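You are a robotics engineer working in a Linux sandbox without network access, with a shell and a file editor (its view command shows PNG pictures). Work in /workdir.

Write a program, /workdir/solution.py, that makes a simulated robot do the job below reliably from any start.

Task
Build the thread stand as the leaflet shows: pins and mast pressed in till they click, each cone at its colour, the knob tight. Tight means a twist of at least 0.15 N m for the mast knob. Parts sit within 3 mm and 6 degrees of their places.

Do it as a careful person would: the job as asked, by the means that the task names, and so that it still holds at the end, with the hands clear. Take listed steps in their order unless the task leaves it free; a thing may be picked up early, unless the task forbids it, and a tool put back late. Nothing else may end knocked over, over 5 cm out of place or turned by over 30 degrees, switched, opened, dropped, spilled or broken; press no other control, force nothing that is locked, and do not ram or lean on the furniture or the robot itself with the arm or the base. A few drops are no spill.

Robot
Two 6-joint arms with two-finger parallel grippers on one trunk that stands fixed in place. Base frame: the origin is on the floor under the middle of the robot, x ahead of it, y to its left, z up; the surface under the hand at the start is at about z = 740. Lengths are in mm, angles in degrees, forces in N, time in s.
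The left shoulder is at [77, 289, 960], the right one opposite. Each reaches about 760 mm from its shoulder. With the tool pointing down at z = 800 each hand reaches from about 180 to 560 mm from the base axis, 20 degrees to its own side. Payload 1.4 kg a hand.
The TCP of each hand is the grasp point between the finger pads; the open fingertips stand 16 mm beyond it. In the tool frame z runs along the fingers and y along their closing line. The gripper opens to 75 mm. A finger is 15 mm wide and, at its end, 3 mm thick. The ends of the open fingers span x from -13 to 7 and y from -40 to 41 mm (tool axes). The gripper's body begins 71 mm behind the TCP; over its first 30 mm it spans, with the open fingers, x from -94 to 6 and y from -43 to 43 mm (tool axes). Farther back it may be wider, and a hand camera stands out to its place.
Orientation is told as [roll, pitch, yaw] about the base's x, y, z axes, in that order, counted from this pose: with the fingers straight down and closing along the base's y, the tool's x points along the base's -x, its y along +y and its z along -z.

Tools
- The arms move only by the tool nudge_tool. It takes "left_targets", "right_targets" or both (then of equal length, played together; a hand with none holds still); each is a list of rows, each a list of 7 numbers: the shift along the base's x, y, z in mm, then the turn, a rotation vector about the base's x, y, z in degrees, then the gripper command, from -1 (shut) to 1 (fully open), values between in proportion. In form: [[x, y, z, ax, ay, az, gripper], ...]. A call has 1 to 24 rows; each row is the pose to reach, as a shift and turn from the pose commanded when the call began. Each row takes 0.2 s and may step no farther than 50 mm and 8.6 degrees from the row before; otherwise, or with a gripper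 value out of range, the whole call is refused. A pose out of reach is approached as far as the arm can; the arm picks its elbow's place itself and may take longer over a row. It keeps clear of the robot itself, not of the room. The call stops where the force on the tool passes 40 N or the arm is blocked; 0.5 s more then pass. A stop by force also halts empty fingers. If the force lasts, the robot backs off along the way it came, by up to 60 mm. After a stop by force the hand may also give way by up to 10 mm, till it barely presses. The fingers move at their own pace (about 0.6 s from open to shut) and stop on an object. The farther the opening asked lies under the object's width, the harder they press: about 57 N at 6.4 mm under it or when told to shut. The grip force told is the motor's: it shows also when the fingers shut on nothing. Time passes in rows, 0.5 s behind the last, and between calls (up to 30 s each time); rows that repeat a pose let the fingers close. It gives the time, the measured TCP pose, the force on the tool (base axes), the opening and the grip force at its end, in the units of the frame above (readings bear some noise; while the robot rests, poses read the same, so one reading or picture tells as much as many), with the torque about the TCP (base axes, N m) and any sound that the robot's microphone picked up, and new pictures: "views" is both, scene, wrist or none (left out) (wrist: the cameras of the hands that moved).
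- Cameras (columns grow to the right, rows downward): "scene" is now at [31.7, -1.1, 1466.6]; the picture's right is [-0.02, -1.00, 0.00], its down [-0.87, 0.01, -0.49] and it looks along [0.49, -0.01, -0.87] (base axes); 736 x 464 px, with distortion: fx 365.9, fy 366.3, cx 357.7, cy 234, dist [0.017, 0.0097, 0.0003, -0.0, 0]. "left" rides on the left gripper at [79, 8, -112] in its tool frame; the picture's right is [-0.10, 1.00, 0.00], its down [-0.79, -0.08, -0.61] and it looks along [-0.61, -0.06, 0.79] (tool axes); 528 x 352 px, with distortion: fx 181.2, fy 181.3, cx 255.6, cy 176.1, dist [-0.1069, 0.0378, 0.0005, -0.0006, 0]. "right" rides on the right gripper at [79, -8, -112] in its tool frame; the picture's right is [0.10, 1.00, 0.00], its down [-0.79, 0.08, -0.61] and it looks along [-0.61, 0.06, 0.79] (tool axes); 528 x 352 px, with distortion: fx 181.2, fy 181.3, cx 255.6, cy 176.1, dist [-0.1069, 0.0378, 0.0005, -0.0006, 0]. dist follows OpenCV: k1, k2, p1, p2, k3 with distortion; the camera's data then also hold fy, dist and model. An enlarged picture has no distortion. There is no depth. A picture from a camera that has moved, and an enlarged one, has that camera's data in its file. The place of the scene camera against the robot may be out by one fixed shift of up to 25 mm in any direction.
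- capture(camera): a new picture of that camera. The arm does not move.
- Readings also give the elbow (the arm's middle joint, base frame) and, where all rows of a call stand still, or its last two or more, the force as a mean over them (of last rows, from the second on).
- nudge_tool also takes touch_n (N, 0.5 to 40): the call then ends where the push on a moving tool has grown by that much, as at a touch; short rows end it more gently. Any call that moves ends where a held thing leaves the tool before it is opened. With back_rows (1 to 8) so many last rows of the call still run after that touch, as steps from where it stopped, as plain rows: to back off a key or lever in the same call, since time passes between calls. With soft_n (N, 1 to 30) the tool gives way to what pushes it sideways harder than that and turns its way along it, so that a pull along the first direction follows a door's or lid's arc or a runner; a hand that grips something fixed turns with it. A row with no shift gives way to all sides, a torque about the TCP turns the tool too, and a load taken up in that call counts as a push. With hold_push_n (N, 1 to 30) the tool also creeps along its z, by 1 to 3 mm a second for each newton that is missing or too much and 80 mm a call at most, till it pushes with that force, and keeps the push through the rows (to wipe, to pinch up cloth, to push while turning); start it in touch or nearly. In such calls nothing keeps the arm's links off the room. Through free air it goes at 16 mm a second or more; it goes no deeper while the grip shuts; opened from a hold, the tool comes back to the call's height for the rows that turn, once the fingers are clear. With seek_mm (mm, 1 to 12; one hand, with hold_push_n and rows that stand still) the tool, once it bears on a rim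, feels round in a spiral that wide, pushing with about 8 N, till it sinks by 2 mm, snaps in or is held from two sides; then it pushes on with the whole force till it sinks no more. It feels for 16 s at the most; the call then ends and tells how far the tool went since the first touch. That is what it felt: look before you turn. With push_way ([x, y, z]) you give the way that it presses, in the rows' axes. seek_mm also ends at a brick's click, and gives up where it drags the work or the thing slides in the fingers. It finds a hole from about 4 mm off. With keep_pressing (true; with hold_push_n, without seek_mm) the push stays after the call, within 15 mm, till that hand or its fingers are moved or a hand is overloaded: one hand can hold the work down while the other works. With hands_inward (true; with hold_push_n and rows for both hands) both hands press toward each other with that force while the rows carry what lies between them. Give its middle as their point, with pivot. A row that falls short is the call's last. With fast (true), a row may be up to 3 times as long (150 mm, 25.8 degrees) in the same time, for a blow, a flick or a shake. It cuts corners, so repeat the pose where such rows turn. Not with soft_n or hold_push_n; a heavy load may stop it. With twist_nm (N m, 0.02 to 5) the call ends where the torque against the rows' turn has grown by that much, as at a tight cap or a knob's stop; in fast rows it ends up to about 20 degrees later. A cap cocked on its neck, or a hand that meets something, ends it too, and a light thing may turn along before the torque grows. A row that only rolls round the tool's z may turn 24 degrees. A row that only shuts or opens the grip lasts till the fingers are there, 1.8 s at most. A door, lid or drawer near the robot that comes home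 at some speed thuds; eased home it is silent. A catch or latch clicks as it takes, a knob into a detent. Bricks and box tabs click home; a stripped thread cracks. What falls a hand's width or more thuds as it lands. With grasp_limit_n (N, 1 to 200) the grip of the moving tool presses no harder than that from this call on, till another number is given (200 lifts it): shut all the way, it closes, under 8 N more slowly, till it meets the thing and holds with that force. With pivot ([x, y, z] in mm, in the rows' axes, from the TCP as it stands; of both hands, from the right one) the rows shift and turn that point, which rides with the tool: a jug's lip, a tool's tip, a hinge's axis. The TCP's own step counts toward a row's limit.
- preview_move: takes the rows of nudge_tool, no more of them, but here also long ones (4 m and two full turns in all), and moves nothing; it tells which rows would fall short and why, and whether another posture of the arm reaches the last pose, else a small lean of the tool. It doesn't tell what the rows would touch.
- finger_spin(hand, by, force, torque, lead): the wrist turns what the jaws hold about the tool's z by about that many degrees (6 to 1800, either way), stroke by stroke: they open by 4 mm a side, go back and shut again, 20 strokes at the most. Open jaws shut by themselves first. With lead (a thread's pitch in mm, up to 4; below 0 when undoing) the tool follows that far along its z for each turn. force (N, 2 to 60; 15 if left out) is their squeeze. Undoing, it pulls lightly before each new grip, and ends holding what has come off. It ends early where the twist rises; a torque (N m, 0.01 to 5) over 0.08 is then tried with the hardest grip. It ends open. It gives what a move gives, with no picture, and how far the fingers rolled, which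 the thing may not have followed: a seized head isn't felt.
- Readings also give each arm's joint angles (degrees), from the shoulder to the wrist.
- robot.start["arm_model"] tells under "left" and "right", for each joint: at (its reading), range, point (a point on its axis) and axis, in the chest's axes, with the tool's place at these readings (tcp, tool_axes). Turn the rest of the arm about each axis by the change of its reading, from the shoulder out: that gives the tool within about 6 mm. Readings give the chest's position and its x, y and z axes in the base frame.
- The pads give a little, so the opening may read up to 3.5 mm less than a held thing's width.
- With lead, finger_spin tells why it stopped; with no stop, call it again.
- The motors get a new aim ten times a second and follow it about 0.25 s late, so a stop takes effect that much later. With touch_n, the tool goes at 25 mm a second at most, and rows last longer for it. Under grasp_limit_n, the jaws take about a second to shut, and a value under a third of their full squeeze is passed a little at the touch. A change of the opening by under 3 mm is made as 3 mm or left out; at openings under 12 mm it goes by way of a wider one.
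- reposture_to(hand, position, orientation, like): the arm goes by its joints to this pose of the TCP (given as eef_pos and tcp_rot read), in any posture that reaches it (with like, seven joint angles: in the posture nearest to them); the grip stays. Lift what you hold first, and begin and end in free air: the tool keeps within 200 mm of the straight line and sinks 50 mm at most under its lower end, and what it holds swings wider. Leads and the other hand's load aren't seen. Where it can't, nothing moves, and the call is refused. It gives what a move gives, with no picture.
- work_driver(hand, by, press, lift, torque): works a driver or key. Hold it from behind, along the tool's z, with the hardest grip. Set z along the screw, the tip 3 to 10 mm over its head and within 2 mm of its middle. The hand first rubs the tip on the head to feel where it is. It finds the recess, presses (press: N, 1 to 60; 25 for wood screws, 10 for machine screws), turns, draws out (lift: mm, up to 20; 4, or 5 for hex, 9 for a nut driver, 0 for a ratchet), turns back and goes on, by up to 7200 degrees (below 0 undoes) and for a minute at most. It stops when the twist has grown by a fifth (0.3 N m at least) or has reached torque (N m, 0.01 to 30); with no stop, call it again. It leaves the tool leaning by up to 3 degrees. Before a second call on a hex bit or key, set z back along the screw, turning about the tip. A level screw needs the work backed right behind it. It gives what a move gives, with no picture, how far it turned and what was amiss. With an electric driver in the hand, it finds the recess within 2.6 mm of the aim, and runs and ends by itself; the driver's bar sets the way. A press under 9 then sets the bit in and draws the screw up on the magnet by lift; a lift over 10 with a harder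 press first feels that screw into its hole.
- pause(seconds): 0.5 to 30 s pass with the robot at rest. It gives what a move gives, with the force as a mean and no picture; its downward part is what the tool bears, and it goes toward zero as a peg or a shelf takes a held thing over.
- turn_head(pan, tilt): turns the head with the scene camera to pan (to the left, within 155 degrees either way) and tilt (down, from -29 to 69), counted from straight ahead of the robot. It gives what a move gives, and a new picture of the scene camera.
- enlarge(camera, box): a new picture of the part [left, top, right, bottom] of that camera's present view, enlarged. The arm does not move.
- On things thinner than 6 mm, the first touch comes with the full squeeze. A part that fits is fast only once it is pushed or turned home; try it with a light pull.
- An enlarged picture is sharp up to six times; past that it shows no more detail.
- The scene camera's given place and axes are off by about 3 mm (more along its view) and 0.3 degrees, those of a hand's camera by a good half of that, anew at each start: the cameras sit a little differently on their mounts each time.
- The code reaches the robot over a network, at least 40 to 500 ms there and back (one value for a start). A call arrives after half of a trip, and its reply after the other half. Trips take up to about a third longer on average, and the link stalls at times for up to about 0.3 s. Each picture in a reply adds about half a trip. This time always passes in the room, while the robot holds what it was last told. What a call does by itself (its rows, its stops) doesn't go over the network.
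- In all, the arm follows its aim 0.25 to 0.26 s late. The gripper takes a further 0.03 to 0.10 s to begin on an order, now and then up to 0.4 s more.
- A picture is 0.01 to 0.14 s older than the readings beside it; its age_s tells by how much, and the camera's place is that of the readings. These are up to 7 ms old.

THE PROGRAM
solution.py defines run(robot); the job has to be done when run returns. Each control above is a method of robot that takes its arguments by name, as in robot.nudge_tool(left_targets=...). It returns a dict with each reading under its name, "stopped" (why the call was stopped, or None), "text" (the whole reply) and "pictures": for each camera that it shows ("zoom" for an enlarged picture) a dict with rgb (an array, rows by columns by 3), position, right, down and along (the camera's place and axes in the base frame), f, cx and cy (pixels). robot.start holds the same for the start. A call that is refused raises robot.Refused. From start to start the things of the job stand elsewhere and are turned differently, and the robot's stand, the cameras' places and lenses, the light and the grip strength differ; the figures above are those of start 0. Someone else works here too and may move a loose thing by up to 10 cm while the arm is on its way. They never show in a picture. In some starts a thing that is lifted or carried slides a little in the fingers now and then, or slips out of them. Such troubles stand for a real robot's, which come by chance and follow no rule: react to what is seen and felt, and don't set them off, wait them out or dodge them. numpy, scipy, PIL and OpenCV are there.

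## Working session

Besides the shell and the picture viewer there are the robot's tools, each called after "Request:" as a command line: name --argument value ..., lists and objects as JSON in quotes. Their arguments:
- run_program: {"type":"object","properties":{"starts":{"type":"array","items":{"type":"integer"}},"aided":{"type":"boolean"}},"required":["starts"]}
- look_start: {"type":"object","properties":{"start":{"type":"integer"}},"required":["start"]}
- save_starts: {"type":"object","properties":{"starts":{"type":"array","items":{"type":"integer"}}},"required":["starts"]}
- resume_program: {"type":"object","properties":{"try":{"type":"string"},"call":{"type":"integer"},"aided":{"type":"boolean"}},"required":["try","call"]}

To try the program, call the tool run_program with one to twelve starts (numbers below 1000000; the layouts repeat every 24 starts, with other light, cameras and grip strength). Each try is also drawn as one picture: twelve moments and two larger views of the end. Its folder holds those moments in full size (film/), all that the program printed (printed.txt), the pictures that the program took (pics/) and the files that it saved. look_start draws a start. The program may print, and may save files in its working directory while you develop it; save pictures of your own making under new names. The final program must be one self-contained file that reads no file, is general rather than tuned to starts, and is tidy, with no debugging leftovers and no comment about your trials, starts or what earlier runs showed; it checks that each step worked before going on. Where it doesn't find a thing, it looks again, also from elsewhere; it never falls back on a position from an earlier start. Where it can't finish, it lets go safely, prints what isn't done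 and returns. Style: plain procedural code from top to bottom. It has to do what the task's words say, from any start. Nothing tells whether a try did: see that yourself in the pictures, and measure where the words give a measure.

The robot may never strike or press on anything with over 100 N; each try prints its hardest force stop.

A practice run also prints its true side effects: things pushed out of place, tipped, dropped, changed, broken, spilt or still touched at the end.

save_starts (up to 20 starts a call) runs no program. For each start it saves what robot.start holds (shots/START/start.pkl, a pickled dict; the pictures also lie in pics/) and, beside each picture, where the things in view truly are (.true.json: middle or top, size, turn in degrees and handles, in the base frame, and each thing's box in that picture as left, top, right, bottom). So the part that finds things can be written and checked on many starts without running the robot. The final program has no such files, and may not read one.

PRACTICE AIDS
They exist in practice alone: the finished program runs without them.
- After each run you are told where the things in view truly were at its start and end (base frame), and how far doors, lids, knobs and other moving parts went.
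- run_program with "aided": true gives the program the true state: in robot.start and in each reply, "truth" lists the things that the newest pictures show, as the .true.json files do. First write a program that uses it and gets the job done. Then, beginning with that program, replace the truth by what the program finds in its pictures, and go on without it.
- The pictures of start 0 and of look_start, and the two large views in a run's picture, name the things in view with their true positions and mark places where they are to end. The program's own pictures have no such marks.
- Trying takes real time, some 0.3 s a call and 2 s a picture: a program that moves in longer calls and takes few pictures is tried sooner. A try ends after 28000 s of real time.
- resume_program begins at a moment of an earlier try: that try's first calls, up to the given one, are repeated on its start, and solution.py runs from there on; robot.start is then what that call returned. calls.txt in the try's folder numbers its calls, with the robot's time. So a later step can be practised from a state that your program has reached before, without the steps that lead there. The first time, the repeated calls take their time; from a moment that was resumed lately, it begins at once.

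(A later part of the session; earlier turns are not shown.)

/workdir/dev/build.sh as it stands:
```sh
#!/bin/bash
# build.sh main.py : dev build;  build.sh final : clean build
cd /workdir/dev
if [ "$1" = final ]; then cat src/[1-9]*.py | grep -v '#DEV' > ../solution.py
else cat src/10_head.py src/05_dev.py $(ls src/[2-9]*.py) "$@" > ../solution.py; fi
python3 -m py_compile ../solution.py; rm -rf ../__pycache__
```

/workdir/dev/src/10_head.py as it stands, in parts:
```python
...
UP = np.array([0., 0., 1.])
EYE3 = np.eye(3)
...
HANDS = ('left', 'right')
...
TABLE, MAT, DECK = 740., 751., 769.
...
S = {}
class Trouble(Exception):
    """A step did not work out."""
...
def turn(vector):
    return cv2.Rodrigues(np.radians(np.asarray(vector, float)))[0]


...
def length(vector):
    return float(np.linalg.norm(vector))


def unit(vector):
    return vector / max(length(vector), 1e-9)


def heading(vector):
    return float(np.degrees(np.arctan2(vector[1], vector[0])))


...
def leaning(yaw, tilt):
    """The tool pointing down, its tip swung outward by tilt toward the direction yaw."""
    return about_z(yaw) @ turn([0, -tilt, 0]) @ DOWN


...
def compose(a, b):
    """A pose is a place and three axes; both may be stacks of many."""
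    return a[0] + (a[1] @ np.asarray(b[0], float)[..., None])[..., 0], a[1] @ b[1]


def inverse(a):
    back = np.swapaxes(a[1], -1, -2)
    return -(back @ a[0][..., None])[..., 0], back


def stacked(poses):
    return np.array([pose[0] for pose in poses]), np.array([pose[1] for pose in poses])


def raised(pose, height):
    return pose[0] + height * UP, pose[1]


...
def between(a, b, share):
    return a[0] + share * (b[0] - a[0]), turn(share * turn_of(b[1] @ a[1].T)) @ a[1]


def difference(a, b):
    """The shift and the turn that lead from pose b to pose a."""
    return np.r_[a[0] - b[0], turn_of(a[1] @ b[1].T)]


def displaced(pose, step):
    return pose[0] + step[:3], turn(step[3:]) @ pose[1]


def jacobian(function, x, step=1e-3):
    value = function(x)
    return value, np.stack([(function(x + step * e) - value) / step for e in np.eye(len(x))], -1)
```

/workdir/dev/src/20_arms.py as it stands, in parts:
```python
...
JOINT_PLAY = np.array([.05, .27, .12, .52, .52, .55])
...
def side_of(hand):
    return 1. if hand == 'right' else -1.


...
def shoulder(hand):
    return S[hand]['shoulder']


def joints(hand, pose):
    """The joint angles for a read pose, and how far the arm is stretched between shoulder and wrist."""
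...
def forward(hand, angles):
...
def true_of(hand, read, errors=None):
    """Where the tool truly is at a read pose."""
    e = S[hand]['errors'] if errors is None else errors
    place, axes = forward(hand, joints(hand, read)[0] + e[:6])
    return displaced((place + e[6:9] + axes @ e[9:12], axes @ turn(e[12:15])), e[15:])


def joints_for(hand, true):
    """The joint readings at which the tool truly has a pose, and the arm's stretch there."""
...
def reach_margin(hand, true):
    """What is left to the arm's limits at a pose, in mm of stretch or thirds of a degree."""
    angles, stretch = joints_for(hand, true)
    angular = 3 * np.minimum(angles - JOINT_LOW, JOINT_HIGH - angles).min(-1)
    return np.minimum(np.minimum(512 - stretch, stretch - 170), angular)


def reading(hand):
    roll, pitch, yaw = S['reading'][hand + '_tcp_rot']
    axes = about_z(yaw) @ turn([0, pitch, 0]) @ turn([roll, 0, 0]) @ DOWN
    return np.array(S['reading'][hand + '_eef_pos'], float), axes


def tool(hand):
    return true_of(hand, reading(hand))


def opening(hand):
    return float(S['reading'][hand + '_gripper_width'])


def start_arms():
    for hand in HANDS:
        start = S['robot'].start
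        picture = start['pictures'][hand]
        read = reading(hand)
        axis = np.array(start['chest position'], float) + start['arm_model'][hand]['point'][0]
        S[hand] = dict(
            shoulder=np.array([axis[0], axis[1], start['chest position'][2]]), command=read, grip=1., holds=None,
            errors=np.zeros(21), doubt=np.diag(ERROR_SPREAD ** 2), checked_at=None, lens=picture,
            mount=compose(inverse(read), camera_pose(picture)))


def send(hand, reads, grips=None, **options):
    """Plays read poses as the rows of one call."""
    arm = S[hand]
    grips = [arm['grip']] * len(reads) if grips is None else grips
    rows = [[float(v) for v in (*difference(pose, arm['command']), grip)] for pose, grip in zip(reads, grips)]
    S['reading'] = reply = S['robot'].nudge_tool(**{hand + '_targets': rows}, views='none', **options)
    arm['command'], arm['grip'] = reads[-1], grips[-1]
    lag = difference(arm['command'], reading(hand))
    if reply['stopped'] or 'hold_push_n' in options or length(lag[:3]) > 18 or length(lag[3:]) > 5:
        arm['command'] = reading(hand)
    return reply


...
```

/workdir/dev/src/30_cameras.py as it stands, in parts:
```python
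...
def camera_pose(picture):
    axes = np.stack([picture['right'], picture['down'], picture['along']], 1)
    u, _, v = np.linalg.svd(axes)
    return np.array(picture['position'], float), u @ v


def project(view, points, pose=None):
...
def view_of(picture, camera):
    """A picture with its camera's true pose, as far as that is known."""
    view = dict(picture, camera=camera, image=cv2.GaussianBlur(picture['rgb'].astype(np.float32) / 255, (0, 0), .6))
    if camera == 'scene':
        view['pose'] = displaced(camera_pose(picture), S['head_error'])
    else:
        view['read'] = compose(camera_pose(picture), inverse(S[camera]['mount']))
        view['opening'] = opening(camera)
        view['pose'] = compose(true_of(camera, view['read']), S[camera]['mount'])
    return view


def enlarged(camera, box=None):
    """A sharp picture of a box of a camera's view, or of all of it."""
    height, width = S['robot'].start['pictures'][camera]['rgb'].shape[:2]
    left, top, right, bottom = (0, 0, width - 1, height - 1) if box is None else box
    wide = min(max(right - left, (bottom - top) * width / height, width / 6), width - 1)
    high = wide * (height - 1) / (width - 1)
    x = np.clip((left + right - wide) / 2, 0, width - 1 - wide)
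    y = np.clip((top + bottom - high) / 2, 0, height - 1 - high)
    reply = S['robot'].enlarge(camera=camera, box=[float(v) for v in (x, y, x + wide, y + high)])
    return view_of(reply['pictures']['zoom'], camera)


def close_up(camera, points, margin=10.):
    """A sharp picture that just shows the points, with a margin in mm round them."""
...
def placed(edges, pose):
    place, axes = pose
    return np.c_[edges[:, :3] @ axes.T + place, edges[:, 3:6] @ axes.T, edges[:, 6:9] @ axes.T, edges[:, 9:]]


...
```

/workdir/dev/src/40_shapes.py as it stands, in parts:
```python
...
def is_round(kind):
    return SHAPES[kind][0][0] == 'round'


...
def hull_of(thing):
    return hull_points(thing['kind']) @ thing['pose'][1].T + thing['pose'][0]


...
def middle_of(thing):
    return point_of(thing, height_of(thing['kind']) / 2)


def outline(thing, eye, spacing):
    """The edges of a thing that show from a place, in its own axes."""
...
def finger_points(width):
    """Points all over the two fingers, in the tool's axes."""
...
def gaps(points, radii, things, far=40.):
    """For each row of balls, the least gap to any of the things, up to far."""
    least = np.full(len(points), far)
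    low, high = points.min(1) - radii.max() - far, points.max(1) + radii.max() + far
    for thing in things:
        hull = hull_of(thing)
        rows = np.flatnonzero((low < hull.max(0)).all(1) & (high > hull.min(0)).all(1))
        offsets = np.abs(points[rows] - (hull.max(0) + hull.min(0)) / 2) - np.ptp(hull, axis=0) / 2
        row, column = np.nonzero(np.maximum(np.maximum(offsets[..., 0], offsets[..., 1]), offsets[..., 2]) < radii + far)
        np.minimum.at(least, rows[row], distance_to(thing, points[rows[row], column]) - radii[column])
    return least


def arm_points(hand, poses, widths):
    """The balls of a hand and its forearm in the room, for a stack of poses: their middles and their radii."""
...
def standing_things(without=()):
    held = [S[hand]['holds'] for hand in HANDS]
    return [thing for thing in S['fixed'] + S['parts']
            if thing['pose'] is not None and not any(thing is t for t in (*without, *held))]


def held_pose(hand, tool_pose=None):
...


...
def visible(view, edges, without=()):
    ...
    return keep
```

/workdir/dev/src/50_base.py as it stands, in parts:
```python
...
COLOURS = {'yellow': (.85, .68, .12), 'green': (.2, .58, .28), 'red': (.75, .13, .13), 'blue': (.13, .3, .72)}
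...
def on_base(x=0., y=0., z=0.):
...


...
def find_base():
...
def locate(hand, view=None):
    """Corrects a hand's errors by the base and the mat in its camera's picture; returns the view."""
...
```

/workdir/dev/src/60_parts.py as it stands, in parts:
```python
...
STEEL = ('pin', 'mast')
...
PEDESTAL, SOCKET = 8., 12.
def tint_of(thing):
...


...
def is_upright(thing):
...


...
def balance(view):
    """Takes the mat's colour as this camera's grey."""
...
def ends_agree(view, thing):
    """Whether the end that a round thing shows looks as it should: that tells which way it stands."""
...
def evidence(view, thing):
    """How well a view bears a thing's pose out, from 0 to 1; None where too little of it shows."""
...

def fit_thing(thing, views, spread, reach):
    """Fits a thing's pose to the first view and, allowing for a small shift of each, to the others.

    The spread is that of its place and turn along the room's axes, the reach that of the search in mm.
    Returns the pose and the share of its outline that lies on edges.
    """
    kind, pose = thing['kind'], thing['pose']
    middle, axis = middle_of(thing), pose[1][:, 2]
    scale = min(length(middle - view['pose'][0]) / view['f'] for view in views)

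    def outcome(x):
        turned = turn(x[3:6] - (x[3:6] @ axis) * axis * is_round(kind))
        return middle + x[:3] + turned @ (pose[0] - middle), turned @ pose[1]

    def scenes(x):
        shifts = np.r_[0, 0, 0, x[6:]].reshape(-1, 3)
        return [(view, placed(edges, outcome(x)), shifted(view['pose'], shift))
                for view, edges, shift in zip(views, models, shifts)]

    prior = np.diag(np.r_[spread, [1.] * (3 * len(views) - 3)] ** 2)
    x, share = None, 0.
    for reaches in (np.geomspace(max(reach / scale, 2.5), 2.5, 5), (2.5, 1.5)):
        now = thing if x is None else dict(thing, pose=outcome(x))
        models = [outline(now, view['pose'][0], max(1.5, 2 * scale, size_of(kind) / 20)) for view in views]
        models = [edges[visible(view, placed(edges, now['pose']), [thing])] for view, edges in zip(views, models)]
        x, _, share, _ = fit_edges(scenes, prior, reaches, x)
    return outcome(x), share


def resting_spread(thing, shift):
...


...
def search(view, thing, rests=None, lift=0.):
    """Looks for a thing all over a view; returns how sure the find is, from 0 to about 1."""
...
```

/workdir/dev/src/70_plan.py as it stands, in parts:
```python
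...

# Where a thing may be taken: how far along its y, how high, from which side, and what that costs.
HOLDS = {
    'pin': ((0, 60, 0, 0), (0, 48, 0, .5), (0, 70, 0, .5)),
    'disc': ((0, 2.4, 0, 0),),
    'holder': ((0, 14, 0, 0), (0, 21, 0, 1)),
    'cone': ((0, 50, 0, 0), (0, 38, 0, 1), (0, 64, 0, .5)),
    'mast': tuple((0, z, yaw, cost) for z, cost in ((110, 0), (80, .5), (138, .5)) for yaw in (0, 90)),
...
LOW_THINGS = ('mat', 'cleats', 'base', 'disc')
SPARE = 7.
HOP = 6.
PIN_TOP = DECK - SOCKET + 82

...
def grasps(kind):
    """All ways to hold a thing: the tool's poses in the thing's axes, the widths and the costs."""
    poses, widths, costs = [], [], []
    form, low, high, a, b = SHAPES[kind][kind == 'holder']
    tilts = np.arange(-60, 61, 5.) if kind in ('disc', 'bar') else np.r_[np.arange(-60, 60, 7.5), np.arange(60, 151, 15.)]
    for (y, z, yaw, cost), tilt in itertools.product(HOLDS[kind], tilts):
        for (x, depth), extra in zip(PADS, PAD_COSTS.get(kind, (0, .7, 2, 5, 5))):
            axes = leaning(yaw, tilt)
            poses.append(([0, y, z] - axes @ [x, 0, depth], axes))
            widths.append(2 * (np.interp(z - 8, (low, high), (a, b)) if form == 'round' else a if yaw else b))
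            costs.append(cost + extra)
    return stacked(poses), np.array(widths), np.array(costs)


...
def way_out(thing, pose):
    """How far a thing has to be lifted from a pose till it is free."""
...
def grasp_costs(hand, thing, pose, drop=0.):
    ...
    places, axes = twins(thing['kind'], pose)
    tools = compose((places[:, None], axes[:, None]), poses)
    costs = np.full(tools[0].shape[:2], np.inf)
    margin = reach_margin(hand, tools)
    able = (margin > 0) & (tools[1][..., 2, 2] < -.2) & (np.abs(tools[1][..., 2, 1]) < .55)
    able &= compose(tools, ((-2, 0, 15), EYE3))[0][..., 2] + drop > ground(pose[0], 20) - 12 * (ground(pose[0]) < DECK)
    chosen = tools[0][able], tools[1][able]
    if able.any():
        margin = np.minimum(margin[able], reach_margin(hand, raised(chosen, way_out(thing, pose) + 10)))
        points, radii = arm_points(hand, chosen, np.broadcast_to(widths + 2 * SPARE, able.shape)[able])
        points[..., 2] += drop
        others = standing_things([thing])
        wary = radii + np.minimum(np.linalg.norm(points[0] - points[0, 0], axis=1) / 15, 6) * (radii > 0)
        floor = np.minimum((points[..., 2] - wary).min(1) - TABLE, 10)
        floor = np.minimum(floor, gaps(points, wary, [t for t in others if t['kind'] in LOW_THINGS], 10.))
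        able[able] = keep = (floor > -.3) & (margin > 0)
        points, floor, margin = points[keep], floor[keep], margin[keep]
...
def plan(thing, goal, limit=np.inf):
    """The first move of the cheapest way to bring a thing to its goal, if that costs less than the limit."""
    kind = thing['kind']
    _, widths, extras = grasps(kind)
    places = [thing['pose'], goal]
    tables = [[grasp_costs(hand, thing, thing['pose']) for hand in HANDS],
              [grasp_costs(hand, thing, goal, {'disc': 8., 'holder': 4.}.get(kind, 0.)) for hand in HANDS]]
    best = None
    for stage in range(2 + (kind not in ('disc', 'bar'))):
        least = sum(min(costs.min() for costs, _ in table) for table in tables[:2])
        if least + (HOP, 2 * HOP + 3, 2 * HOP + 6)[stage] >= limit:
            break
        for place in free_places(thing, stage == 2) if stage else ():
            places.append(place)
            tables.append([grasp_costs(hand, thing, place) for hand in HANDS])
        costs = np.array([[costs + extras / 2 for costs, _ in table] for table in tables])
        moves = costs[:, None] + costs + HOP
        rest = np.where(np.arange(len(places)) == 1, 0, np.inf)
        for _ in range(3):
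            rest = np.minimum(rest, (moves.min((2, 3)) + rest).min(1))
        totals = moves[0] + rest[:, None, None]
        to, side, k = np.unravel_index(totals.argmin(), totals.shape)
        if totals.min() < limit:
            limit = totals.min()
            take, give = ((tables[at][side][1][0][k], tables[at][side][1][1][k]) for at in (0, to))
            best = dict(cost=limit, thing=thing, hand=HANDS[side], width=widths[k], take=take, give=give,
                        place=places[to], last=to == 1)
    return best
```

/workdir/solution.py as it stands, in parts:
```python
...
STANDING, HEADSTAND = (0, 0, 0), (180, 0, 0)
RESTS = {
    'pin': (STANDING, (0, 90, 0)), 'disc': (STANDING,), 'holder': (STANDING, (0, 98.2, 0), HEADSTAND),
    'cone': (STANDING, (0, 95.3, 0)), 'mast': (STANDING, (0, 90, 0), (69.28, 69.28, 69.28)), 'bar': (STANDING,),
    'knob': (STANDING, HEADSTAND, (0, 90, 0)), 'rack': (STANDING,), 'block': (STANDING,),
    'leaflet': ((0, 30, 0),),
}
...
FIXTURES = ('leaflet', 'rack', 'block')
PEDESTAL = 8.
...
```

```bash
cd /workdir/dev; python3 - <<'E'
s=open('src/20_arms.py').read()
a=s.index('def send(')
s=s[:a]+'''def read_angles(hand):
    return joints(hand, reading(hand))[0]


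def send(hand, reads, grips=None, **options):
    """Plays read poses, 24 rows to a call, till something stops the hand; returns the last reply."""
    arm = S[hand]
    grips = [arm['grip']] * len(reads) if grips is None else grips
    for first in range(0, len(reads), 24):
        last = min(first + 24, len(reads)) - 1
        rows = [[float(v) for v in (*difference(reads[k], arm['command']), grips[k])] for k in range(first, last + 1)]
        S['reading'] = reply = S['robot'].nudge_tool(**{hand + '_targets': rows}, views='none', **options)
        S['heard'] += reply['text'].partition('heard:')[2].partition('\\n')[0]
        arm['command'], arm['grip'] = reads[last], grips[last]
        if reply['stopped'] or 'hold_push_n' in options:
            arm['command'] = reading(hand)
        if reply['stopped']:
            break
    return reply


def rows_to(start, end, shift=48., angle=8.3):
    step = difference(end, start)
    count = int(np.ceil(max(length(step[:3]) / shift, length(step[3:]) / angle, 1e-6)))
    return [between(start, end, (k + 1) / count) for k in range(count)]


def drive(hand, postures, rest=1, **options):
    """Commands one set of joint angles after the other, and repeats the last."""
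    reads = [S[hand]['command']]
    for angles in postures:
        reads += rows_to(reads[-1], forward(hand, angles))
    return send(hand, reads[1:] + reads[-1:] * rest, **options)


def move(hand, *poses, shift=38., **options):
    """Moves through true poses, with a little more for the joints' sag and friction; returns why it stopped."""
    arm, path = S[hand], [tool(hand)]
    for pose in poses:
        path += rows_to(path[-1], pose, shift, 7.)
    angles = joints_for(hand, stacked(path))[0]
    play = JOINT_PLAY * np.clip(np.diff(angles, axis=0) / .1, -1, 1)
    return drive(hand, angles[1:] + play + arm['sag'], **options)['stopped']


def settle(hand, goal, within=.7, point=(0, 0, 0), tries=8):
    """Creeps up to a true pose till the given point of the tool is near its place; returns how near.

    The wrist's joints stick too much for small steps, so these are left to the first three.
    """
    arm = S[hand]
    lead = joints(hand, arm['command'])[0] - read_angles(hand)
    arm['sag'] = np.clip(arm['sag'], lead - JOINT_PLAY, lead + JOINT_PLAY)
    for attempt in range(tries + 1):
        now, angles = tool(hand), read_angles(hand)
        miss = goal[0] + goal[1] @ point - now[0] - now[1] @ point
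        askew = length(difference(goal, now)[3:]) > 1.1
        if attempt == tries or (np.hypot(length(miss[:2]), .5 * miss[2]) < within and not askew):
            note('settle', hand, attempt, miss, difference(goal, now)[3:], arm['sag'] * 10)  #DEV
            return length(miss[:2])
        way = joints_for(hand, goal)[0] - angles
        if not askew:
            _, slope = jacobian(lambda a: compose(forward(hand, np.r_[a, angles[3:]]), (point, EYE3))[0], angles[:3])
            way = np.r_[np.linalg.solve(slope, miss), 0, 0, 0]
        if drive(hand, [angles + way + JOINT_PLAY * np.clip(way / .08, -1, 1) + arm['sag']])['stopped']:
            raise Trouble('the hand met something')
        arm['sag'] = np.clip(arm['sag'] + np.clip(.35 * (angles + way - read_angles(hand)), -.3, .3), -1.5, 1.5)


def grip_for(width):
    return float(np.clip(width / 37.5 - 1, -1, 1))


def set_opening(hand, width, **options):
    return send(hand, [S[hand]['command']] * 2, [grip_for(width)] * 2, **options)
'''
s=s.replace("errors=np.zeros(21), doubt","sag=np.zeros(6), errors=np.zeros(21), doubt")
open('src/20_arms.py','w').write(s)

s=open('src/60_parts.py').read()
s=s.replace('''def fit_thing(thing, views, spread, reach):''','''def fit_thing(thing, views, spread, reach, frame=None):''')
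s=s.replace('''The spread is that of its place and turn along the room's axes, the reach that of the search in mm.''','''The spread is that of its place and turn, in the room's axes or in a frame; reach is that of the search in mm.''')
s=s.replace('''    middle, axis = middle_of(thing), pose[1][:, 2]
''','''    (middle, axes), axis = frame or (middle_of(thing), EYE3), pose[1][:, 2]
''')
s=s.replace('''        turned = turn(x[3:6] - (x[3:6] @ axis) * axis * is_round(kind))
        return middle + x[:3] + turned''','''        angles = axes @ x[3:6]
        turned = turn(angles - (angles @ axis) * axis * is_round(kind))
        return middle + axes @ x[:3] + turned''')
open('src/60_parts.py','w').write(s)

s=open('src/70_plan.py').read()
s=s.replace('''# Where a thing may be taken: how far along its y, how high, from which side, and what that costs.''','''# Where a thing may be taken: how far along its y, how high, from which side, and what that costs.''')
s=s.replace("raised(chosen, way_out(thing, pose) + 10)","raised(chosen, way_out(thing, pose) + 15)")
s=s.replace('''    for (y, z, yaw, cost), tilt in itertools.product(HOLDS[kind], tilts):
''','''    skews = (0, -CORNERWISE, CORNERWISE) if kind == 'bar' else (0,)
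    for (y, z, yaw, cost), tilt, skew in itertools.product(HOLDS[kind], tilts, skews):
''')
s=s.replace('''            axes = leaning(yaw, tilt)
''','''            axes = turn([0, skew, 0]) @ leaning(yaw, tilt)
''').replace("costs.append(cost + extra)","costs.append(cost + extra + 8 * bool(skew))")
s=s.replace("SPARE = 7.\n","SPARE = 7.\nCORNERWISE = 24.\n")
open('src/70_plan.py','w').write(s)
E
cat > src/80_handling.py <<'E'


# ---------------------------------------------------------------- taking and putting

SQUEEZE = {'pin': 200, 'mast': 200, 'bar': 30, 'disc': 8, 'holder': 15, 'cone': 15, 'knob': 20}
STIFFNESS = np.array([80., 80., 80., 20., 20., 20.])  # of the joints, in N m a radian


def within_reach(hand, pose, pull=0.):
    """The pose drawn toward the shoulder by pull or, to be in reach, by more."""
    places = pose[0] + np.arange(pull, pull + 200, 2.)[:, None] * unit((shoulder(hand) - pose[0]) * [1, 1, 0])
    margins = reach_margin(hand, (places, pose[1]))
    return places[np.argmax(margins >= min(0, margins.max()))], pose[1]


def route(hand, corners):
    """Poses from corner to corner, along straight lines of the joints."""
    path = corners[:1]
    for start, end in zip(corners, corners[1:]):
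        a, b, step = joints_for(hand, start)[0], joints_for(hand, end)[0], difference(end, start)
        count = 1 + int(max(length(step[:3]) / 32, length(step[3:]) / 6, np.abs(b - a).max() / 9))
        path += [true_of(hand, forward(hand, a + (b - a) * (k + 1) / count)) for k in range(count)]
    return path


def travel(hand, goal):
    """Goes to a pose in free air by the lowest way that keeps the arm and its load clear of things."""
    start, held, best = tool(hand), S[hand]['holds'], (-np.inf, None)
    for level, pull in ((0, 0), (850, 0), (890, 0), (930, 0), (930, 60), (970, 0), (970, 70), (1020, 0), (1020, 90),
                        (1070, 40), (1070, 140), (1120, 80)):
        vias = [within_reach(hand, raised(end, level - end[0][2]), pull) for end in (start, goal) if level > end[0][2]]
        path = route(hand, [start, *vias, goal])
        poses = stacked(path)
        points, radii = arm_points(hand, poses, max(opening(hand), 37.5 * (S[hand]['grip'] + 1)))
        if held is not None:
            load = hull_of(dict(held, pose=held['in_hand'])) @ np.swapaxes(poses[1], 1, 2) + poses[0][:, None]
            points, radii = np.concatenate([points, load], 1), np.r_[radii, np.zeros(load.shape[1])]
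        gap = np.minimum(gaps(points, radii, standing_things(), 30.), (points[..., 2] - radii).min(1) - TABLE)
        needed = [gap[k] - 2 + .2 * np.linalg.norm(poses[0] - poses[0][k], axis=1) for k in (0, -1)]
        slack = (gap - np.minimum(np.minimum(*needed), 25)).min()
        if slack > best[0] + 1:
            best = (slack, path[1:])
        if slack >= 0:
            break
    note('travel', hand, level, pull, best[0], len(best[1]))  #DEV
    stopped = move(hand, *best[1], rest=2)
    if stopped:
        raise Trouble(f'the {hand} hand was stopped on its way: {stopped}')


def park(hand):
    """Takes a hand to its side, out of the head camera's sight and of the other hand's way."""
    pose = np.array([215., -515. * side_of(hand), 1005.]), leaning(-50 * side_of(hand), 0)
    if length(tool(hand)[0] - pose[0]) > 40:
        travel(hand, pose)


def calibrate(hand):
    """Looks at the base in three postures, to learn the errors of an arm's readings."""
    for x, y, z, yaw, tilt in ((-170, -50, 200, 0, 15), (-130, 10, 140, -25, 30), (-120, -110, 130, 25, 35)):
        place = on_base(x, y * side_of(hand), z)[0]
        travel(hand, within_reach(hand, (place, leaning(heading(place - shoulder(hand)) + yaw * side_of(hand), tilt))))
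        view = locate(hand)
        if hand not in S['grey'] and view['located']:
            balance(view)
    if hand not in S['grey']:
        raise Trouble(f'the {hand} camera does not find the base')
    park(hand)


def lower(hand, goal, touch=9.):
    """Goes straight to a pose, gently; returns how far above it the hand came to bear."""
    for _ in range(4):
        before = tool(hand)[0][2]
        stopped = move(hand, goal, shift=5., touch_n=touch)
        left = tool(hand)[0][2] - goal[0][2]
        if not stopped or left < 1.5 or before - tool(hand)[0][2] < 1.5:
            break
    return left


def check_hold(hand):
    thing = S[hand]['holds']
    if not thing['width'] - 6 < opening(hand) < thing['width'] + 5:
        raise Trouble(f'the {thing["kind"]} is not between the fingers')


def measure_held(hand):
    """Finds how a thing lies in the fingers now."""
    check_hold(hand)
    thing = S[hand]['holds']
    thing['pose'] = held_pose(hand)
    view = close_up(hand, hull_of(thing), 8)
    pose, share = fit_thing(thing, [view], (2, 1, 2, .7, 4, .7), 4., tool(hand))
    note('held', hand, thing, view, pose, share)  #DEV
    if share > .4:
        thing['in_hand'] = compose(inverse(tool(hand)), pose)


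def height_over(thing, pose):
    """How far the tool has to rise from a grasp till its fingers are well above the thing."""
    lowest = (np.vstack(finger_points(0)) @ pose[1][2]).min() + pose[0][2]
    return max(hull_of(thing)[:, 2].max() - lowest + 10, 28.)


def take(step):
    """Takes a thing as planned and lifts it free."""
    hand, thing = step['hand'], step['thing']
    kind, planned = thing['kind'], compose(inverse(step['take']), thing['pose'])
    rise = height_over(thing, step['take'])
    S[hand]['grip'] = grip_for(step['width'] + 2 * SPARE)
    travel(hand, within_reach(hand, raised(step['take'], rise)))
    locate(hand)
    view = close_up(hand, hull_of(thing), 14)
    lean = 2. if kind in STEEL or not is_upright(thing) else .5
    pose, share = fit_thing(thing, [view, thing['view']], (3, 3, 1.5, lean, lean, 3), 4.)
    sure = evidence(view, dict(thing, pose=pose))
    note('take', hand, thing, view, pose, share, sure)  #DEV
    if share < .35 or (sure is not None and sure + share < .85):
        raise Trouble(f'the {kind} is not where it was')
    thing['pose'] = pose
    grasp = compose(pose, inverse(planned))
    settle(hand, within_reach(hand, raised(grasp, rise - 5)), 2.)
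    if lower(hand, grasp) > 5:
        raise Trouble(f'the fingers met something above the {kind}')
    settle(hand, grasp, 1.)
    set_opening(hand, 0, grasp_limit_n=SQUEEZE[kind])
    in_hand = compose(inverse(tool(hand)), pose)
    slip = difference(in_hand, planned) * [1, 0, 1, 0, 1, 0]
    thing.update(in_hand=displaced(planned, slip), width=step['width'])
    S[hand]['holds'] = thing
    note('state', hand, 'shut', grasp)  #DEV
    check_hold(hand)
    clear = way_out(thing, pose)
    stopped = move(hand, raised(tool(hand), clear + 4), shift=8., rest=0)
    if stopped or move(hand, within_reach(hand, raised(tool(hand), 22)), shift=15., rest=0):
        raise Trouble(f'the {kind} did not come up with the fingers')


def release(hand):
    """Opens the fingers and takes them up."""
    thing = S[hand]['holds']
    set_opening(hand, min(opening(hand), thing['width'] + 5) + 2 * SPARE - 1, grasp_limit_n=200)
    S[hand]['holds'] = None
    now = tool(hand)
    rise = height_over(thing, now) + (0 if thing['kind'] in STEEL else way_out(thing, thing['pose']) / 2)
    move(hand, *[within_reach(hand, raised(now, share * rise)) for share in (.3, .6, 1)], shift=16., rest=0)


def press(hand, target):
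    """Pushes a pin or the mast down, harder and harder, till it clicks.

    The soft joints give way to the push, so each is commanded further by as much as it will give.
    """
    arm, thing = S[hand], S[hand]['holds']
    foot = (thing['in_hand'][0], EYE3)
    start = raised(compose(target, inverse(thing['in_hand'])), 2)
    angles = joints_for(hand, start)[0]
    _, slope = jacobian(lambda a: compose(forward(hand, a), foot)[0], angles)
    give = np.degrees(np.degrees(-slope[2]) / 1000 / STIFFNESS)
    for force in (6, 12, 17, 22, 26, 30, 34):
        stopped = drive(hand, [angles + arm['sag'] + force * give], rest=2)['stopped']
        note('press', hand, force, start, give)  #DEV
        if 'snap' in S['heard'] or stopped:
            break
    drive(hand, [angles + arm['sag']], rest=2)
    return 'snap' in S['heard']


def put(step):
    """Brings the held thing to its place and lets it go."""
    hand, thing, place = step['hand'], step['thing'], step['place']
    kind = thing['kind']
    target = compose(compose(step['give'], inverse(step['take'])), step['from'])
    entry = way_out(thing, place)

    def aim(height):
        return raised(compose(target, inverse(thing['in_hand'])), height)

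    travel(hand, within_reach(hand, aim(entry + 20)))
    locate(hand)
    measure_held(hand)
    if move(hand, aim(entry + 4), shift=10., rest=2):
        raise Trouble(f'the {kind} met something or slipped')
    locate(hand)
    measure_held(hand)
    settle(hand, aim(entry + 3), .6 if kind in STEEL else 1., thing['in_hand'][0])
    S['heard'] = ''
    if kind in STEEL and entry:
        left = lower(hand, aim(2), 6.)
        note('state', hand, 'entered', aim(0))  #DEV
        if left > SOCKET - 5:
            way = reading(hand)[1] @ tool(hand)[1].T @ -UP
            send(hand, [S[hand]['command']] * 3, hold_push_n=8, seek_mm=4, push_way=[float(v) for v in way])
            note('state', hand, 'sought', aim(0))  #DEV
            if tool(hand)[0][2] - aim(0)[0][2] > SOCKET - 3:
                raise Trouble(f'the {kind} does not find its hole')
        if step['last'] and not press(hand, target):
            raise Trouble(f'the {kind} does not click')
    else:
        lowest = (np.vstack(finger_points(opening(hand))) @ aim(0)[1][2]).min() + aim(0)[0][2]
        floor = place[0][2] if step['last'] and kind in ('disc', 'holder') else -np.inf
        left = lower(hand, aim(max(0., floor + 1.5 - lowest)))
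        note('state', hand, 'lowered', aim(0))  #DEV
        if left > 8:
            raise Trouble(f'the {kind} does not go down')
    note('look', hand, thing)  #DEV
    thing['pose'] = target
    release(hand)
E
cat > src/05_dev.py <<'E'
import pickle, time
import numpy as np, cv2
np.set_printoptions(precision=1, suppress=True, linewidth=220)
LOGF = []
def log(*a):
    if not LOGF: LOGF.append(open('log.txt', 'w'))
    t = S.get('reading', {}).get('time', 0)
    print(f'[{S.get("calls",0)} {t:.0f}s]', *[round(float(x), 2) if isinstance(x, (float, np.floating)) else x for x in a], file=LOGF[0], flush=True)
def dump(name, view, *edge_sets):
    im = np.ascontiguousarray(view['rgb'][:, :, ::-1])
    for k, e in enumerate(edge_sets):
        if len(e):
            for p in project(view, e[:, :3]): cv2.circle(im, tuple(np.round(np.clip(p,-999,9999)).astype(int)), 1 if k else 0, [(255, 0, 255), (0, 255, 0), (0, 0, 255)][k % 3], -1)
    cv2.imwrite(f'{S.get("calls",0):04d}_{name}.jpg', im, [1, 88])
def drawn(thing, view, pose=None):
    t = thing if pose is None else dict(thing, pose=pose)
    e = placed(outline(t, view['pose'][0], 3), t['pose']); return e[visible(view, e, [thing])]
def keep(name, view, **more):
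    strip = lambda v: {k: x for k, x in v.items() if k not in ('image', 'hsv', 'even', 'rgb')}
    ix = lambda t: next((i for i, p in enumerate(S['parts']) if p is t), None)
    light = lambda t: {k: (strip(x) if k == 'view' else x) for k, x in t.items()}
    st = {k: S[k] for k in ('base', 'head_error', 'labels', 'grey', 'calls') if k in S}
    st['fixed'] = [light(t) for t in S['fixed']]; st['parts'] = [light(t) for t in S['parts']]; st['head'] = strip(S['head'])
    st['reading'] = {k: x for k, x in S['reading'].items() if k not in ('pictures', 'arm_model')}
    for h in HANDS: st[h] = dict(S[h], holds=ix(S[h]['holds']), lens=strip(S[h]['lens']))
    if 'thing' in more: more['thing'] = ix(more['thing'])
    if view is not None: view = dict(strip(view), png=cv2.imencode('.jpg', view['rgb'], [1, 97])[1])
    pickle.dump(dict(S=st, view=view, **more), open(f'{S.get("calls",0):04d}_{name}.pkl', 'wb'))
def note(what, *a):
    if what in ('settle', 'travel', 'say'): log(what, *a)
    if what == 'locate':
        hand, view, edges, x, share, count = a
        log('locate', hand, x, share, count, '' if view['located'] else 'FAILED')
        if not view['located']: dump('nolocate', view, edges)
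    if what == 'take':
        hand, thing, view, pose, share, sure = a
        log('take', tint_of(thing), difference(pose, thing['pose']), share, sure); dump('take', view, drawn(thing, view), drawn(thing, view, pose)); keep('take', view, thing=thing)
    if what == 'held':
        hand, thing, view, pose, share = a; t = inverse(tool(hand))
        log('held', tint_of(thing), difference(compose(t, pose), compose(t, thing['pose'])), share, 'w', opening(hand)); dump('held', view, drawn(thing, view), drawn(thing, view, pose)); keep('held', view, thing=thing)
    if what == 'state': state(*a)
    if what == 'look':
        hand, thing = a; p = held_pose(hand); v = close_up(hand, hull_of(dict(thing, pose=p)), 20); dump('put', v, drawn(thing, v, p))
    if what == 'press':
        hand, force, goal, give = a; r = S['reading']; q = read_angles(hand)
        state(hand, f'press {force}', goal)
        _, J = jacobian(lambda x: difference(forward(hand, x), forward(hand, q)), q)
        tau = np.degrees(J[:3].T @ r[hand + '_force']) / 1000 + J[3:].T @ r[hand + '_ft_torque']
        log('   lead', joints(hand, S[hand]['command'])[0] - q, 'tau', tau, 'off', q - joints_for(hand, goal)[0])
    if what == 'plan':
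        m = a[0]; h = m['hand']
        one = lambda t: f"tilt {np.degrees(np.arccos(-t[1][2,2])):.0f} margin {reach_margin(h,t):.0f} J {joints_for(h,t)[0].round()}"
        log('==== PLAN', tint_of(m['thing']), h, m['cost'], 'from', (m['thing']['pose'][0] - S['base'][0]).round(), 'up' if is_upright(m['thing']) else 'LYING', 'to', (m['place'][0] - S['base'][0]).round(), 'last' if m['last'] else 'VIA', 'grip', compose(inverse(m['thing']['pose']), m['take'])[0], one(m['take']), '>', one(m['give']), f'cpu {time.process_time():.0f}')
    if what == 'found':
        thing, view, score = a; log('found', tint_of(thing), score, *([(thing['pose'][0] - S['base'][0]).round(), thing['pose'][1][:, 2]] if thing['pose'] else []))
    if what == 'view':
        name, view, things = a; dump(name, view, *[np.vstack([drawn(t, view) for t in things if t['pose'] is not None] + [np.zeros((0, 12))])]); keep(name, view)
class Spy:
    def __init__(s, robot): s.r = robot; s.start = robot.start; s.Refused = robot.Refused
    def __getattr__(s, name):
        def call(**kw):
            S['calls'] = S.get('calls', 0) + 1
            r = getattr(s.r, name)(**kw)
            if 'truth' in r: S['truth'] = r['truth']
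            known = ('time', 'left_', 'right_', 'chest', 'head', 'left joints', 'right joints')
            extra = [l for l in r['text'].split('\n') if not l.startswith(known)]
            if name != 'enlarge' and (extra or r['stopped']): log('  SAYS', name, r['stopped'], '|', ' | '.join(l for l in extra if not r['stopped'] or r['stopped'] not in l))
            return r
        return call
def state(hand, tag='', goal=None):
    r = S['reading']; t = tool(hand)
    log(tag, hand, 'at', t[0], 'miss' if goal else '', difference(t, goal) if goal else '', 'F', r[hand + '_force'], 'T', r[hand + '_ft_torque'], 'w', r[hand + '_gripper_width'], 'g', r[hand + '_grip_force'])
E
sed -i "s/place=places\[to\], last=to == 1)/place=places[to], last=to == 1, **{'from': thing['pose']})/" src/70_plan.py; python3 p1.py 7
```

```text
== 7 [590. -40. 769.]
   pin 122R8(t52m113>t52m42) 52R7(t45m84>t45m55) -52R7(t38m53>t38m70) -122R7(t38m49>t38m92) [2s]
   disc -122R8(t35m39>t35m88) -52R9(t45m27>t45m80) 52L9(t40m101>t40m41) 122L8(t30m59>t30m45) [3s]
   holder 122L8(t38m81>t38m73) 52L9(t38m116>t38m41) -52R9(t30m42>t30m47) -122R15(t41m40>t60m149) [4s]
   cone -52L9(t52m147>t52m37) 52L8(t45m53>t45m62) 122L7(t38m126>t38m65) -122L14(t38m29>t38m125 via) -122R7(t38m129>t38m87) [10s]
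   mast 0R8(t45m40>t45m55) [10s]
   bar 0R23(t24m132>t24m28) [11s]
   knob 0R12(t45m91>t45m40) [11s]
```

```bash
cd /workdir/dev; cat > src/85_survey.py <<'E'


# ---------------------------------------------------------------- keeping track of the parts

SURE = .68


def find(view, thing, first=False):
    """Searches a view for a thing; steel parts are likelier to stand than to lie."""
    kind = thing['kind']
    lift = PEDESTAL if kind in ('disc', 'bar') and not thing.get('handled') else 0.
    score = search(view, thing, (STANDING,), lift) if kind in STEEL else 0.
    if score < SURE and not (first and kind in STEEL):
        standing = thing['pose']
        lying = search(view, thing, RESTS[kind][kind in STEEL:], lift)
        thing['pose'], score = (thing['pose'], lying) if lying >= score else (standing, score)
    note('found', thing, view, score)  #DEV
    return score


def inspect(thing):
    """Checks a thing's pose in a close-up of the head camera, and makes it exact."""
    view = close_up('scene', hull_of(thing), 40)
    steady = thing['kind'] in STEEL and is_upright(thing)
    spread = (1, 1, 1, 1, 1, 1) if steady else resting_spread(thing, 2.)
    pose, share = fit_thing(thing, [view], spread, 3.5)
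    fitted = dict(thing, pose=pose)
    before, thing['pose'] = thing['pose'], pose
    score = (evidence(view, thing) or 0) + .4 * (share - .8) - .4 * (1 - ends_agree(view, fitted))
    note('say', 'inspect', tint_of(thing), score, share, difference(pose, before))  #DEV
    note('view', 'inspect', view, [thing])  #DEV
    if score < SURE:
        again = find(view, thing)
        if again < score + .1:
            thing['pose'] = pose
        score = max(score, again)
    thing.update(view=view, score=score, seen=None)
    if score < .5:
        thing['pose'] = None


def survey(kind):
    """Brings the poses of all loose things up to date, and those of one kind of part exactly."""
    for hand in HANDS:
        park(hand)
    view = close_up('scene', [on_base(x, y, -20)[0] for x in (-300, 230) for y in (-480, 480)], 0)
    balance(view)
    loose = [thing for thing in S['fixed'] + S['parts'] if thing['kind'] in RESTS and not thing.get('done')]
    for thing in loose:
        if thing['kind'] == kind and thing['pose'] is not None and thing['view'] is None:
            inspect(thing)
        if thing['pose'] is not None and thing['seen'] and (evidence(view, thing) or 0) < .7 * thing['seen'] - .05:
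            note('say', 'lost', tint_of(thing), thing['seen'], evidence(view, thing))  #DEV
            thing['pose'] = None
    for thing in loose:
        if thing['pose'] is None:
            score = find(enlarged('scene') if thing['kind'] == 'leaflet' else view, thing, thing['kind'] != kind)
            thing.update(score=score, view=None)
            if thing['kind'] == kind and thing['pose'] is not None:
                inspect(thing)
    for thing in loose:
        thing['seen'] = thing['pose'] and evidence(view, thing)
    note('view', 'survey', view, loose)  #DEV


def hunt(thing):
    """Looks for a thing with the hand cameras, first where the head camera saw something like it."""
    spots = [on_base(x, y, MAT - DECK)[0] for y in (-390, -130, 130, 390) for x in (-180, 60)]
    spots = spots[::-1] if thing['kind'] in ('cone', 'disc') else spots
    for spot in ([] if thing['pose'] is None else [middle_of(thing)]) + spots:
        hand = min(HANDS, key=lambda side: length(spot - shoulder(side)))
        poses = []
        for tilt in range(-30, 21, 5):
            axes = leaning(heading(spot - shoulder(hand)), tilt)
            eye, sight = axes @ S[hand]['mount'][0], (axes @ S[hand]['mount'][1])[:, 2]
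            poses.append((spot + sight * (975 + eye[2] - spot[2]) / sight[2] - eye, axes))
        travel(hand, within_reach(hand, max(poses, key=lambda pose: reach_margin(hand, pose))))
        locate(hand)
        view = close_up(hand, spot, 150)
        if find(view, thing) > .55:
            view = close_up(hand, hull_of(thing), 40)
            thing.update(score=find(view, thing), view=view, seen=None)
            note('view', 'hunt', view, [thing])  #DEV
            if thing['score'] > .6:
                thing['score'] = 1.
                return
        park(hand) if spot is spots[3] else None
    thing['pose'] = None
E
cat > src/90_job.py <<'E'


# ---------------------------------------------------------------- the job

def is_at(thing, goal):
    if thing['pose'] is None or thing['score'] < .5 or not is_upright(thing):
        return False
    miss = thing['pose'][0] - goal[0]
    return length(miss[:2]) < 6 and abs(miss[2]) < 7 and (thing['kind'] not in STEEL or thing.get('clicked', False))


def recover(hand, step=None):
    """Leaves a hand empty and in free air, after something went wrong."""
    thing = S[hand]['holds']
    if thing is not None and opening(hand) > thing['width'] - 6:
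        thing['pose'] = held_pose(hand)
        release(hand)
    else:
        S[hand]['holds'] = None
        set_opening(hand, opening(hand) + 8, grasp_limit_n=200)
        move(hand, within_reach(hand, raised(tool(hand), 50)), shift=16.)


def choose(parts, goals):
    """The cheapest next move; goals that are listed first are preferred."""
    best, limit = None, np.inf
    for rank, (colour, goal) in enumerate(goals):
        for thing in sorted(parts, key=lambda part: not is_upright(part)):
            if thing.get('colour') == colour and (colour or rank == 0 or best is None):
                step = plan(thing, goal, limit - 1.5 * rank)
                if step is not None:
                    best, limit = step, step['cost'] + 1.5 * rank
    return best


def assemble(kind, goals):
    """Brings parts of a kind to their goals, each of which is a colour (or None) and a pose."""
    goals = list(goals)
    for _ in range(5 * len(goals) + 5):
        survey(kind)
        parts = [part for part in S['parts'] if part['kind'] == kind and not part.get('done')]
        for thing, (colour, goal) in itertools.product(parts, goals):
            if thing.get('colour') == colour and is_at(thing, goal):
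                thing['done'] = True
                goals = [entry for entry in goals if entry[1] is not goal]
                note('say', 'DONE', tint_of(thing), thing['pose'][0] - goal[0])  #DEV
        if not goals:
            return
        parts = [part for part in parts if not part.get('done')]
        step = choose([part for part in parts if part['pose'] is not None and part['score'] > SURE], goals)
        if step is None:
            hunt(min(parts, key=lambda part: part['score'] > SURE))
            continue
        thing = step['thing']
        note('plan', step)  #DEV
        try:
            take(step)
            put(step)
            thing['clicked'] = step['last']
        except Trouble as trouble:
            note('say', 'TROUBLE', trouble)  #DEV
            recover(step['hand'], step)
        thing.update(view=None, seen=None, handled=True)
    raise Trouble(f'a {kind} is not in its place')


def begin(robot):
    S.clear()
    S.update(robot=robot, reading=robot.start, fixed=[], parts=[], grey={}, heard='')
    S['robot'] = Spy(robot)  #DEV
    start_arms()
    for hand in HANDS:
        place, axes = tool(hand)
        move(hand, (np.r_[place[0] - 20, place[1], 1005], axes))
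        park(hand)
    find_base()
    S['fixed'] += [dict(kind=kind) for kind in FIXTURES]
    S['parts'] = [dict(kind='cone', colour=colour) for colour in COLOURS]
    S['parts'] += [dict(kind=kind) for kind in ['knob', 'bar'] + ['disc'] * 4 + ['mast'] + ['pin'] * 4 + ['holder'] * 4]
    for thing in S['fixed'][3:] + S['parts']:
        thing.update(pose=None, view=None, seen=None, score=0.)
    survey(None)
    for hand in HANDS:
        calibrate(hand)
E
cat > x4.py <<'E'
def run(robot):
    begin(robot); log('errors', S['left']['errors'], S['right']['errors'])
    y = 52.
    assemble('pin', [(None, on_base(0, y, -12))])
    assemble('disc', [(None, on_base(0, y, 0))])
    assemble('holder', [(None, on_base(0, y, 4.8))])
    assemble('cone', [('yellow', on_base(0, y, 4.8))])
    assemble('mast', [(None, on_base(0, 0, -12))])
    assemble('bar', [(None, on_base(0, 0, 148.3))])
E
sed -i 's/np.full(len(points), far)/np.full(len(points), float(far))/' src/40_shapes.py
./build.sh x4.py
```

```text
(no output)
```

Request:
run_program --starts '[13]'

```text
start 13: the program crashed; ended at 13 s after 9 calls; force stops 0; side effects: none; picture: runs/012_start13/film.png
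truly, at the start (base frame, mm): felt disc middle [330.0, 385.0, 761.0], turned -90.0 degrees; cone holder middle [375.0, -168.0, 766.0], turned -86.0 degrees; yellow overlock cone middle [425.0, 403.0, 793.0], turned 90.0 degrees; felt disc middle [330.0, 300.0, 761.0], turned -90.0 degrees; cone holder middle [298.0, -116.0, 766.0], turned -33.0 degrees; green overlock cone middle [541.0, 420.0, 793.0], turned -57.0 degrees; felt disc middle [245.0, 385.0, 761.0], turned -90.0 degrees; cone holder middle [334.0, -267.0, 766.0], turned 99.0 degrees; red overlock cone middle [415.0, 300.0, 793.0], turned -90.0 degrees; felt disc middle [245.0, 300.0, 761.0], turned -90.0 degrees; cone holder middle [387.0, -229.0, 766.0], turned 3.0 degrees; blue overlock cone middle [512.0, 278.0, 793.0], turned -163.0 degrees; thread guide bar middle [270.0, 70.0, 763.0], turned -90.0 degrees; spool pin middle [495.0, -152.0, 792.0], turned -90.0 degrees; spool pin middle [495.0, -197.0, 792.0], turned -90.0 degrees; spool pin middle [495.0, -242.0, 792.0], turned -90.0 degrees
truly, at the end (base frame, mm): felt disc middle [330.0, 385.0, 761.0], turned -90.0 degrees; cone holder middle [375.0, -168.0, 766.0], turned -86.0 degrees; yellow overlock cone middle [425.0, 403.0, 793.0], turned 90.0 degrees; felt disc middle [330.0, 300.0, 761.0], turned -90.0 degrees; cone holder middle [298.0, -116.0, 766.0], turned -33.0 degrees; green overlock cone middle [541.0, 420.0, 793.0], turned -57.0 degrees; felt disc middle [245.0, 385.0, 761.0], turned -90.0 degrees; cone holder middle [334.0, -267.0, 766.0], turned 99.0 degrees; red overlock cone middle [415.0, 300.0, 793.0], turned -90.0 degrees; felt disc middle [245.0, 300.0, 761.0], turned -90.0 degrees; cone holder middle [387.0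, -229.0, 766.0], turned 3.0 degrees; blue overlock cone middle [512.0, 278.0, 793.0], turned -163.0 degrees; thread guide bar middle [270.0, 70.0, 763.0], turned -90.0 degrees; spool pin middle [495.0, -152.0, 792.0], turned -90.0 degrees; spool pin middle [495.0, -197.0, 792.0], turned -90.0 degrees; spool pin middle [495.0, -242.0, 792.0], turned -90.0 degrees
Traceback (most recent call last):
  File "solution.py", line 1654, in run
    begin(robot); log('errors', S['left']['errors'], S['right']['errors'])
    ~~~~~^^^^^^^
  File "solution.py", line 1650, in begin
    survey(None)
    ~~~~~~^^^^^^
  File "solution.py", line 1543, in survey
    note('view', 'survey', view, loose)  #DEV
    ~~~~^^^^^^^^^^^^^^^^^^^^^^^^^^^^^^^
  File "solution.py", line 167, in note
    name, view, things = a; dump(name, view, *[np.vstack([drawn(t, view) for t in things if t['pose'] is not None] + [np.zeros((0, 12))])]); keep(name, view)
                                                                                                                                             ~~~~^^^^^^^^^^^^
  File "solution.py", line 133, in keep
    st['fixed'] = [light(t) for t in S['fixed']]; st['parts'] = [light(t) for t in S['parts']]; st['head'] = strip(S['head'])
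                   ~~~~~^^^
  File "solution.py", line 131, in <lambda>
    light = lambda t: {k: (strip(x) if k == 'view' else x) for k, x in t.items()}
                           ~~~~~^^^
  File "solution.py", line 129, in <lambda>
    strip = lambda v: {k: x for k, x in v.items() if k not in ('image', 'hsv', 'even', 'rgb')}
                                        ^^^^^^^
AttributeError: 'NoneType' object has no attribute 'items'
```

```bash
cd /workdir/dev; python3 - <<'E'
s=open('src/30_cameras.py').read()
s=s.replace('''def enlarged(camera, box=None):''','''def lens_of(camera):
    return S['head'] if camera == 'scene' else S[camera]['lens']


def enlarged(camera, box=None):''')
s=s.replace("S['robot'].start['pictures'][camera]['rgb'].shape[:2]","lens_of(camera)['rgb'].shape[:2]")
s=s.replace('''    if camera == 'scene':
        lens = S['head']
        pose = displaced(camera_pose(lens), S['head_error'])
    else:
        lens = S[camera]['lens']
        pose = compose(tool(camera), S[camera]['mount'])
''','''    lens = lens_of(camera)
    pose = displaced(camera_pose(lens), S['head_error']) if camera == 'scene' else compose(tool(camera), S[camera]['mount'])
''')
open('src/30_cameras.py','w').write(s)
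s=open('src/05_dev.py').read()
a=s.index('def keep'); b=s.index('def note')
s=s[:a]+'''def pack(v):
    if v is None: return None
    if 'jpg' not in v: v['jpg'] = cv2.imencode('.jpg', v['rgb'], [1, 96])[1]
    return {k: x for k, x in v.items() if k not in ('image', 'hsv', 'even', 'rgb')}
def unpack(v):
    if v is None: return None
    v = dict(v); v['rgb'] = cv2.imdecode(v['jpg'], 1); v['image'] = cv2.GaussianBlur(v['rgb'].astype(np.float32) / 255, (0, 0), .6); return v
def keep(name, view, **more):
    ix = lambda t: next((i for i, p in enumerate(S['parts']) if p is t), None)
    light = lambda t: {k: (pack(x) if k == 'view' else x) for k, x in t.items()}
    st = {k: S[k] for k in S if k not in ('robot', 'truth')}
    st['fixed'] = [light(t) for t in S['fixed']]; st['parts'] = [light(t) for t in S['parts']]; st['head'] = pack(S['head'])
    st['reading'] = {k: x for k, x in S['reading'].items() if k not in ('pictures', 'arm_model')}
    for h in HANDS: st[h] = dict(S[h], holds=ix(S[h]['holds']), lens=pack(S[h]['lens']))
    if 'thing' in more: more['thing'] = ix(more['thing'])
    pickle.dump(dict(S=st, view=pack(view), **more), open(f'{S.get("calls",0):04d}_{name}.pkl', 'wb'))
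def restore(data, robot=None):
    d = pickle.load(open(data, 'rb')) if isinstance(data, str) else pickle.loads(data); S.clear(); S.update(d['S']); S['head'] = unpack(S['head'])
    for t in S['fixed'] + S['parts']: t['view'] = unpack(t.get('view'))
    for h in HANDS: S[h]['lens'] = unpack(S[h]['lens']); S[h]['holds'] = None if S[h]['holds'] is None else S['parts'][S[h]['holds']]
    if robot is not None: S['robot'] = Spy(robot)
    return unpack(d['view']), (S['parts'][d['thing']] if d.get('thing') is not None else None)
'''+s[b:]
open('src/05_dev.py','w').write(s)
E
./build.sh x4.py; cat ../runs/012_start13/log.txt
```

```text
[1 1s] travel left 0 0 5.0 9
[3 6s] travel right 0 0 5.0 9
[9 9s] found leaflet 1.08 [150. -15. -28.] [0.5 0.  0.9]
[9 9s] found rack 0.92 [  55. -280.  -18.] [-0.  0.  1.]
[9 9s] found block 0.92 [-190. -310.  -18.] [0. 0. 1.]
[9 9s] found yellow 0.96 [-14. 344. -18.] [-0. -0.  1.]
[9 9s] found green 0.59 [ 94. 354. -18.] [ 0. -0.  1.]
[9 9s] found red 0.85 [-24. 241. -18.] [0. 0. 1.]
[9 9s] found blue 0.86 [ 73. 218. -18.] [0. 0. 1.]
[9 9s] found knob 0.97 [-121. -230.  -18.] [-0.  0.  1.]
[9 9s] found bar 0.95 [-170.   11.  -10.] [-0.  0.  1.]
[9 9s] found disc 1.0 [-194.  241.  -10.] [-0. -0.  1.]
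[9 9s] found disc 1.03 [-109.  241.  -10.] [-0. -0.  1.]
[9 9s] found disc 0.99 [-194.  326.  -10.] [-0. -0.  1.]
[9 9s] found disc 1.01 [-109.  326.  -10.] [-0. -0.  1.]
[9 9s] found mast 0.79 [-190. -310.  -18.] [-0.  0.  1.]
[9 9s] found pin 0.95 [  55. -302.  -18.] [-0.  0.  1.]
[9 9s] found pin 0.91 [  55. -213.  -18.] [-0.  0.  1.]
[9 9s] found pin 0.86 [  55. -349.  -18.] [0. 0. 1.]
[9 9s] found pin 0.8 [  55. -259.  -18.] [0. 0. 1.]
[9 9s] found holder 1.07 [-106. -327.  -18.] [-0.  0.  1.]
[9 9s] found holder 1.06 [ -53. -289.  -18.] [-0.  0.  1.]
[9 9s] found holder 1.05 [ -65. -228.  -18.] [-0.  0.  1.]
[9 9s] found holder 1.03 [-142. -175.  -18.] [-0.  0.  1.]
```

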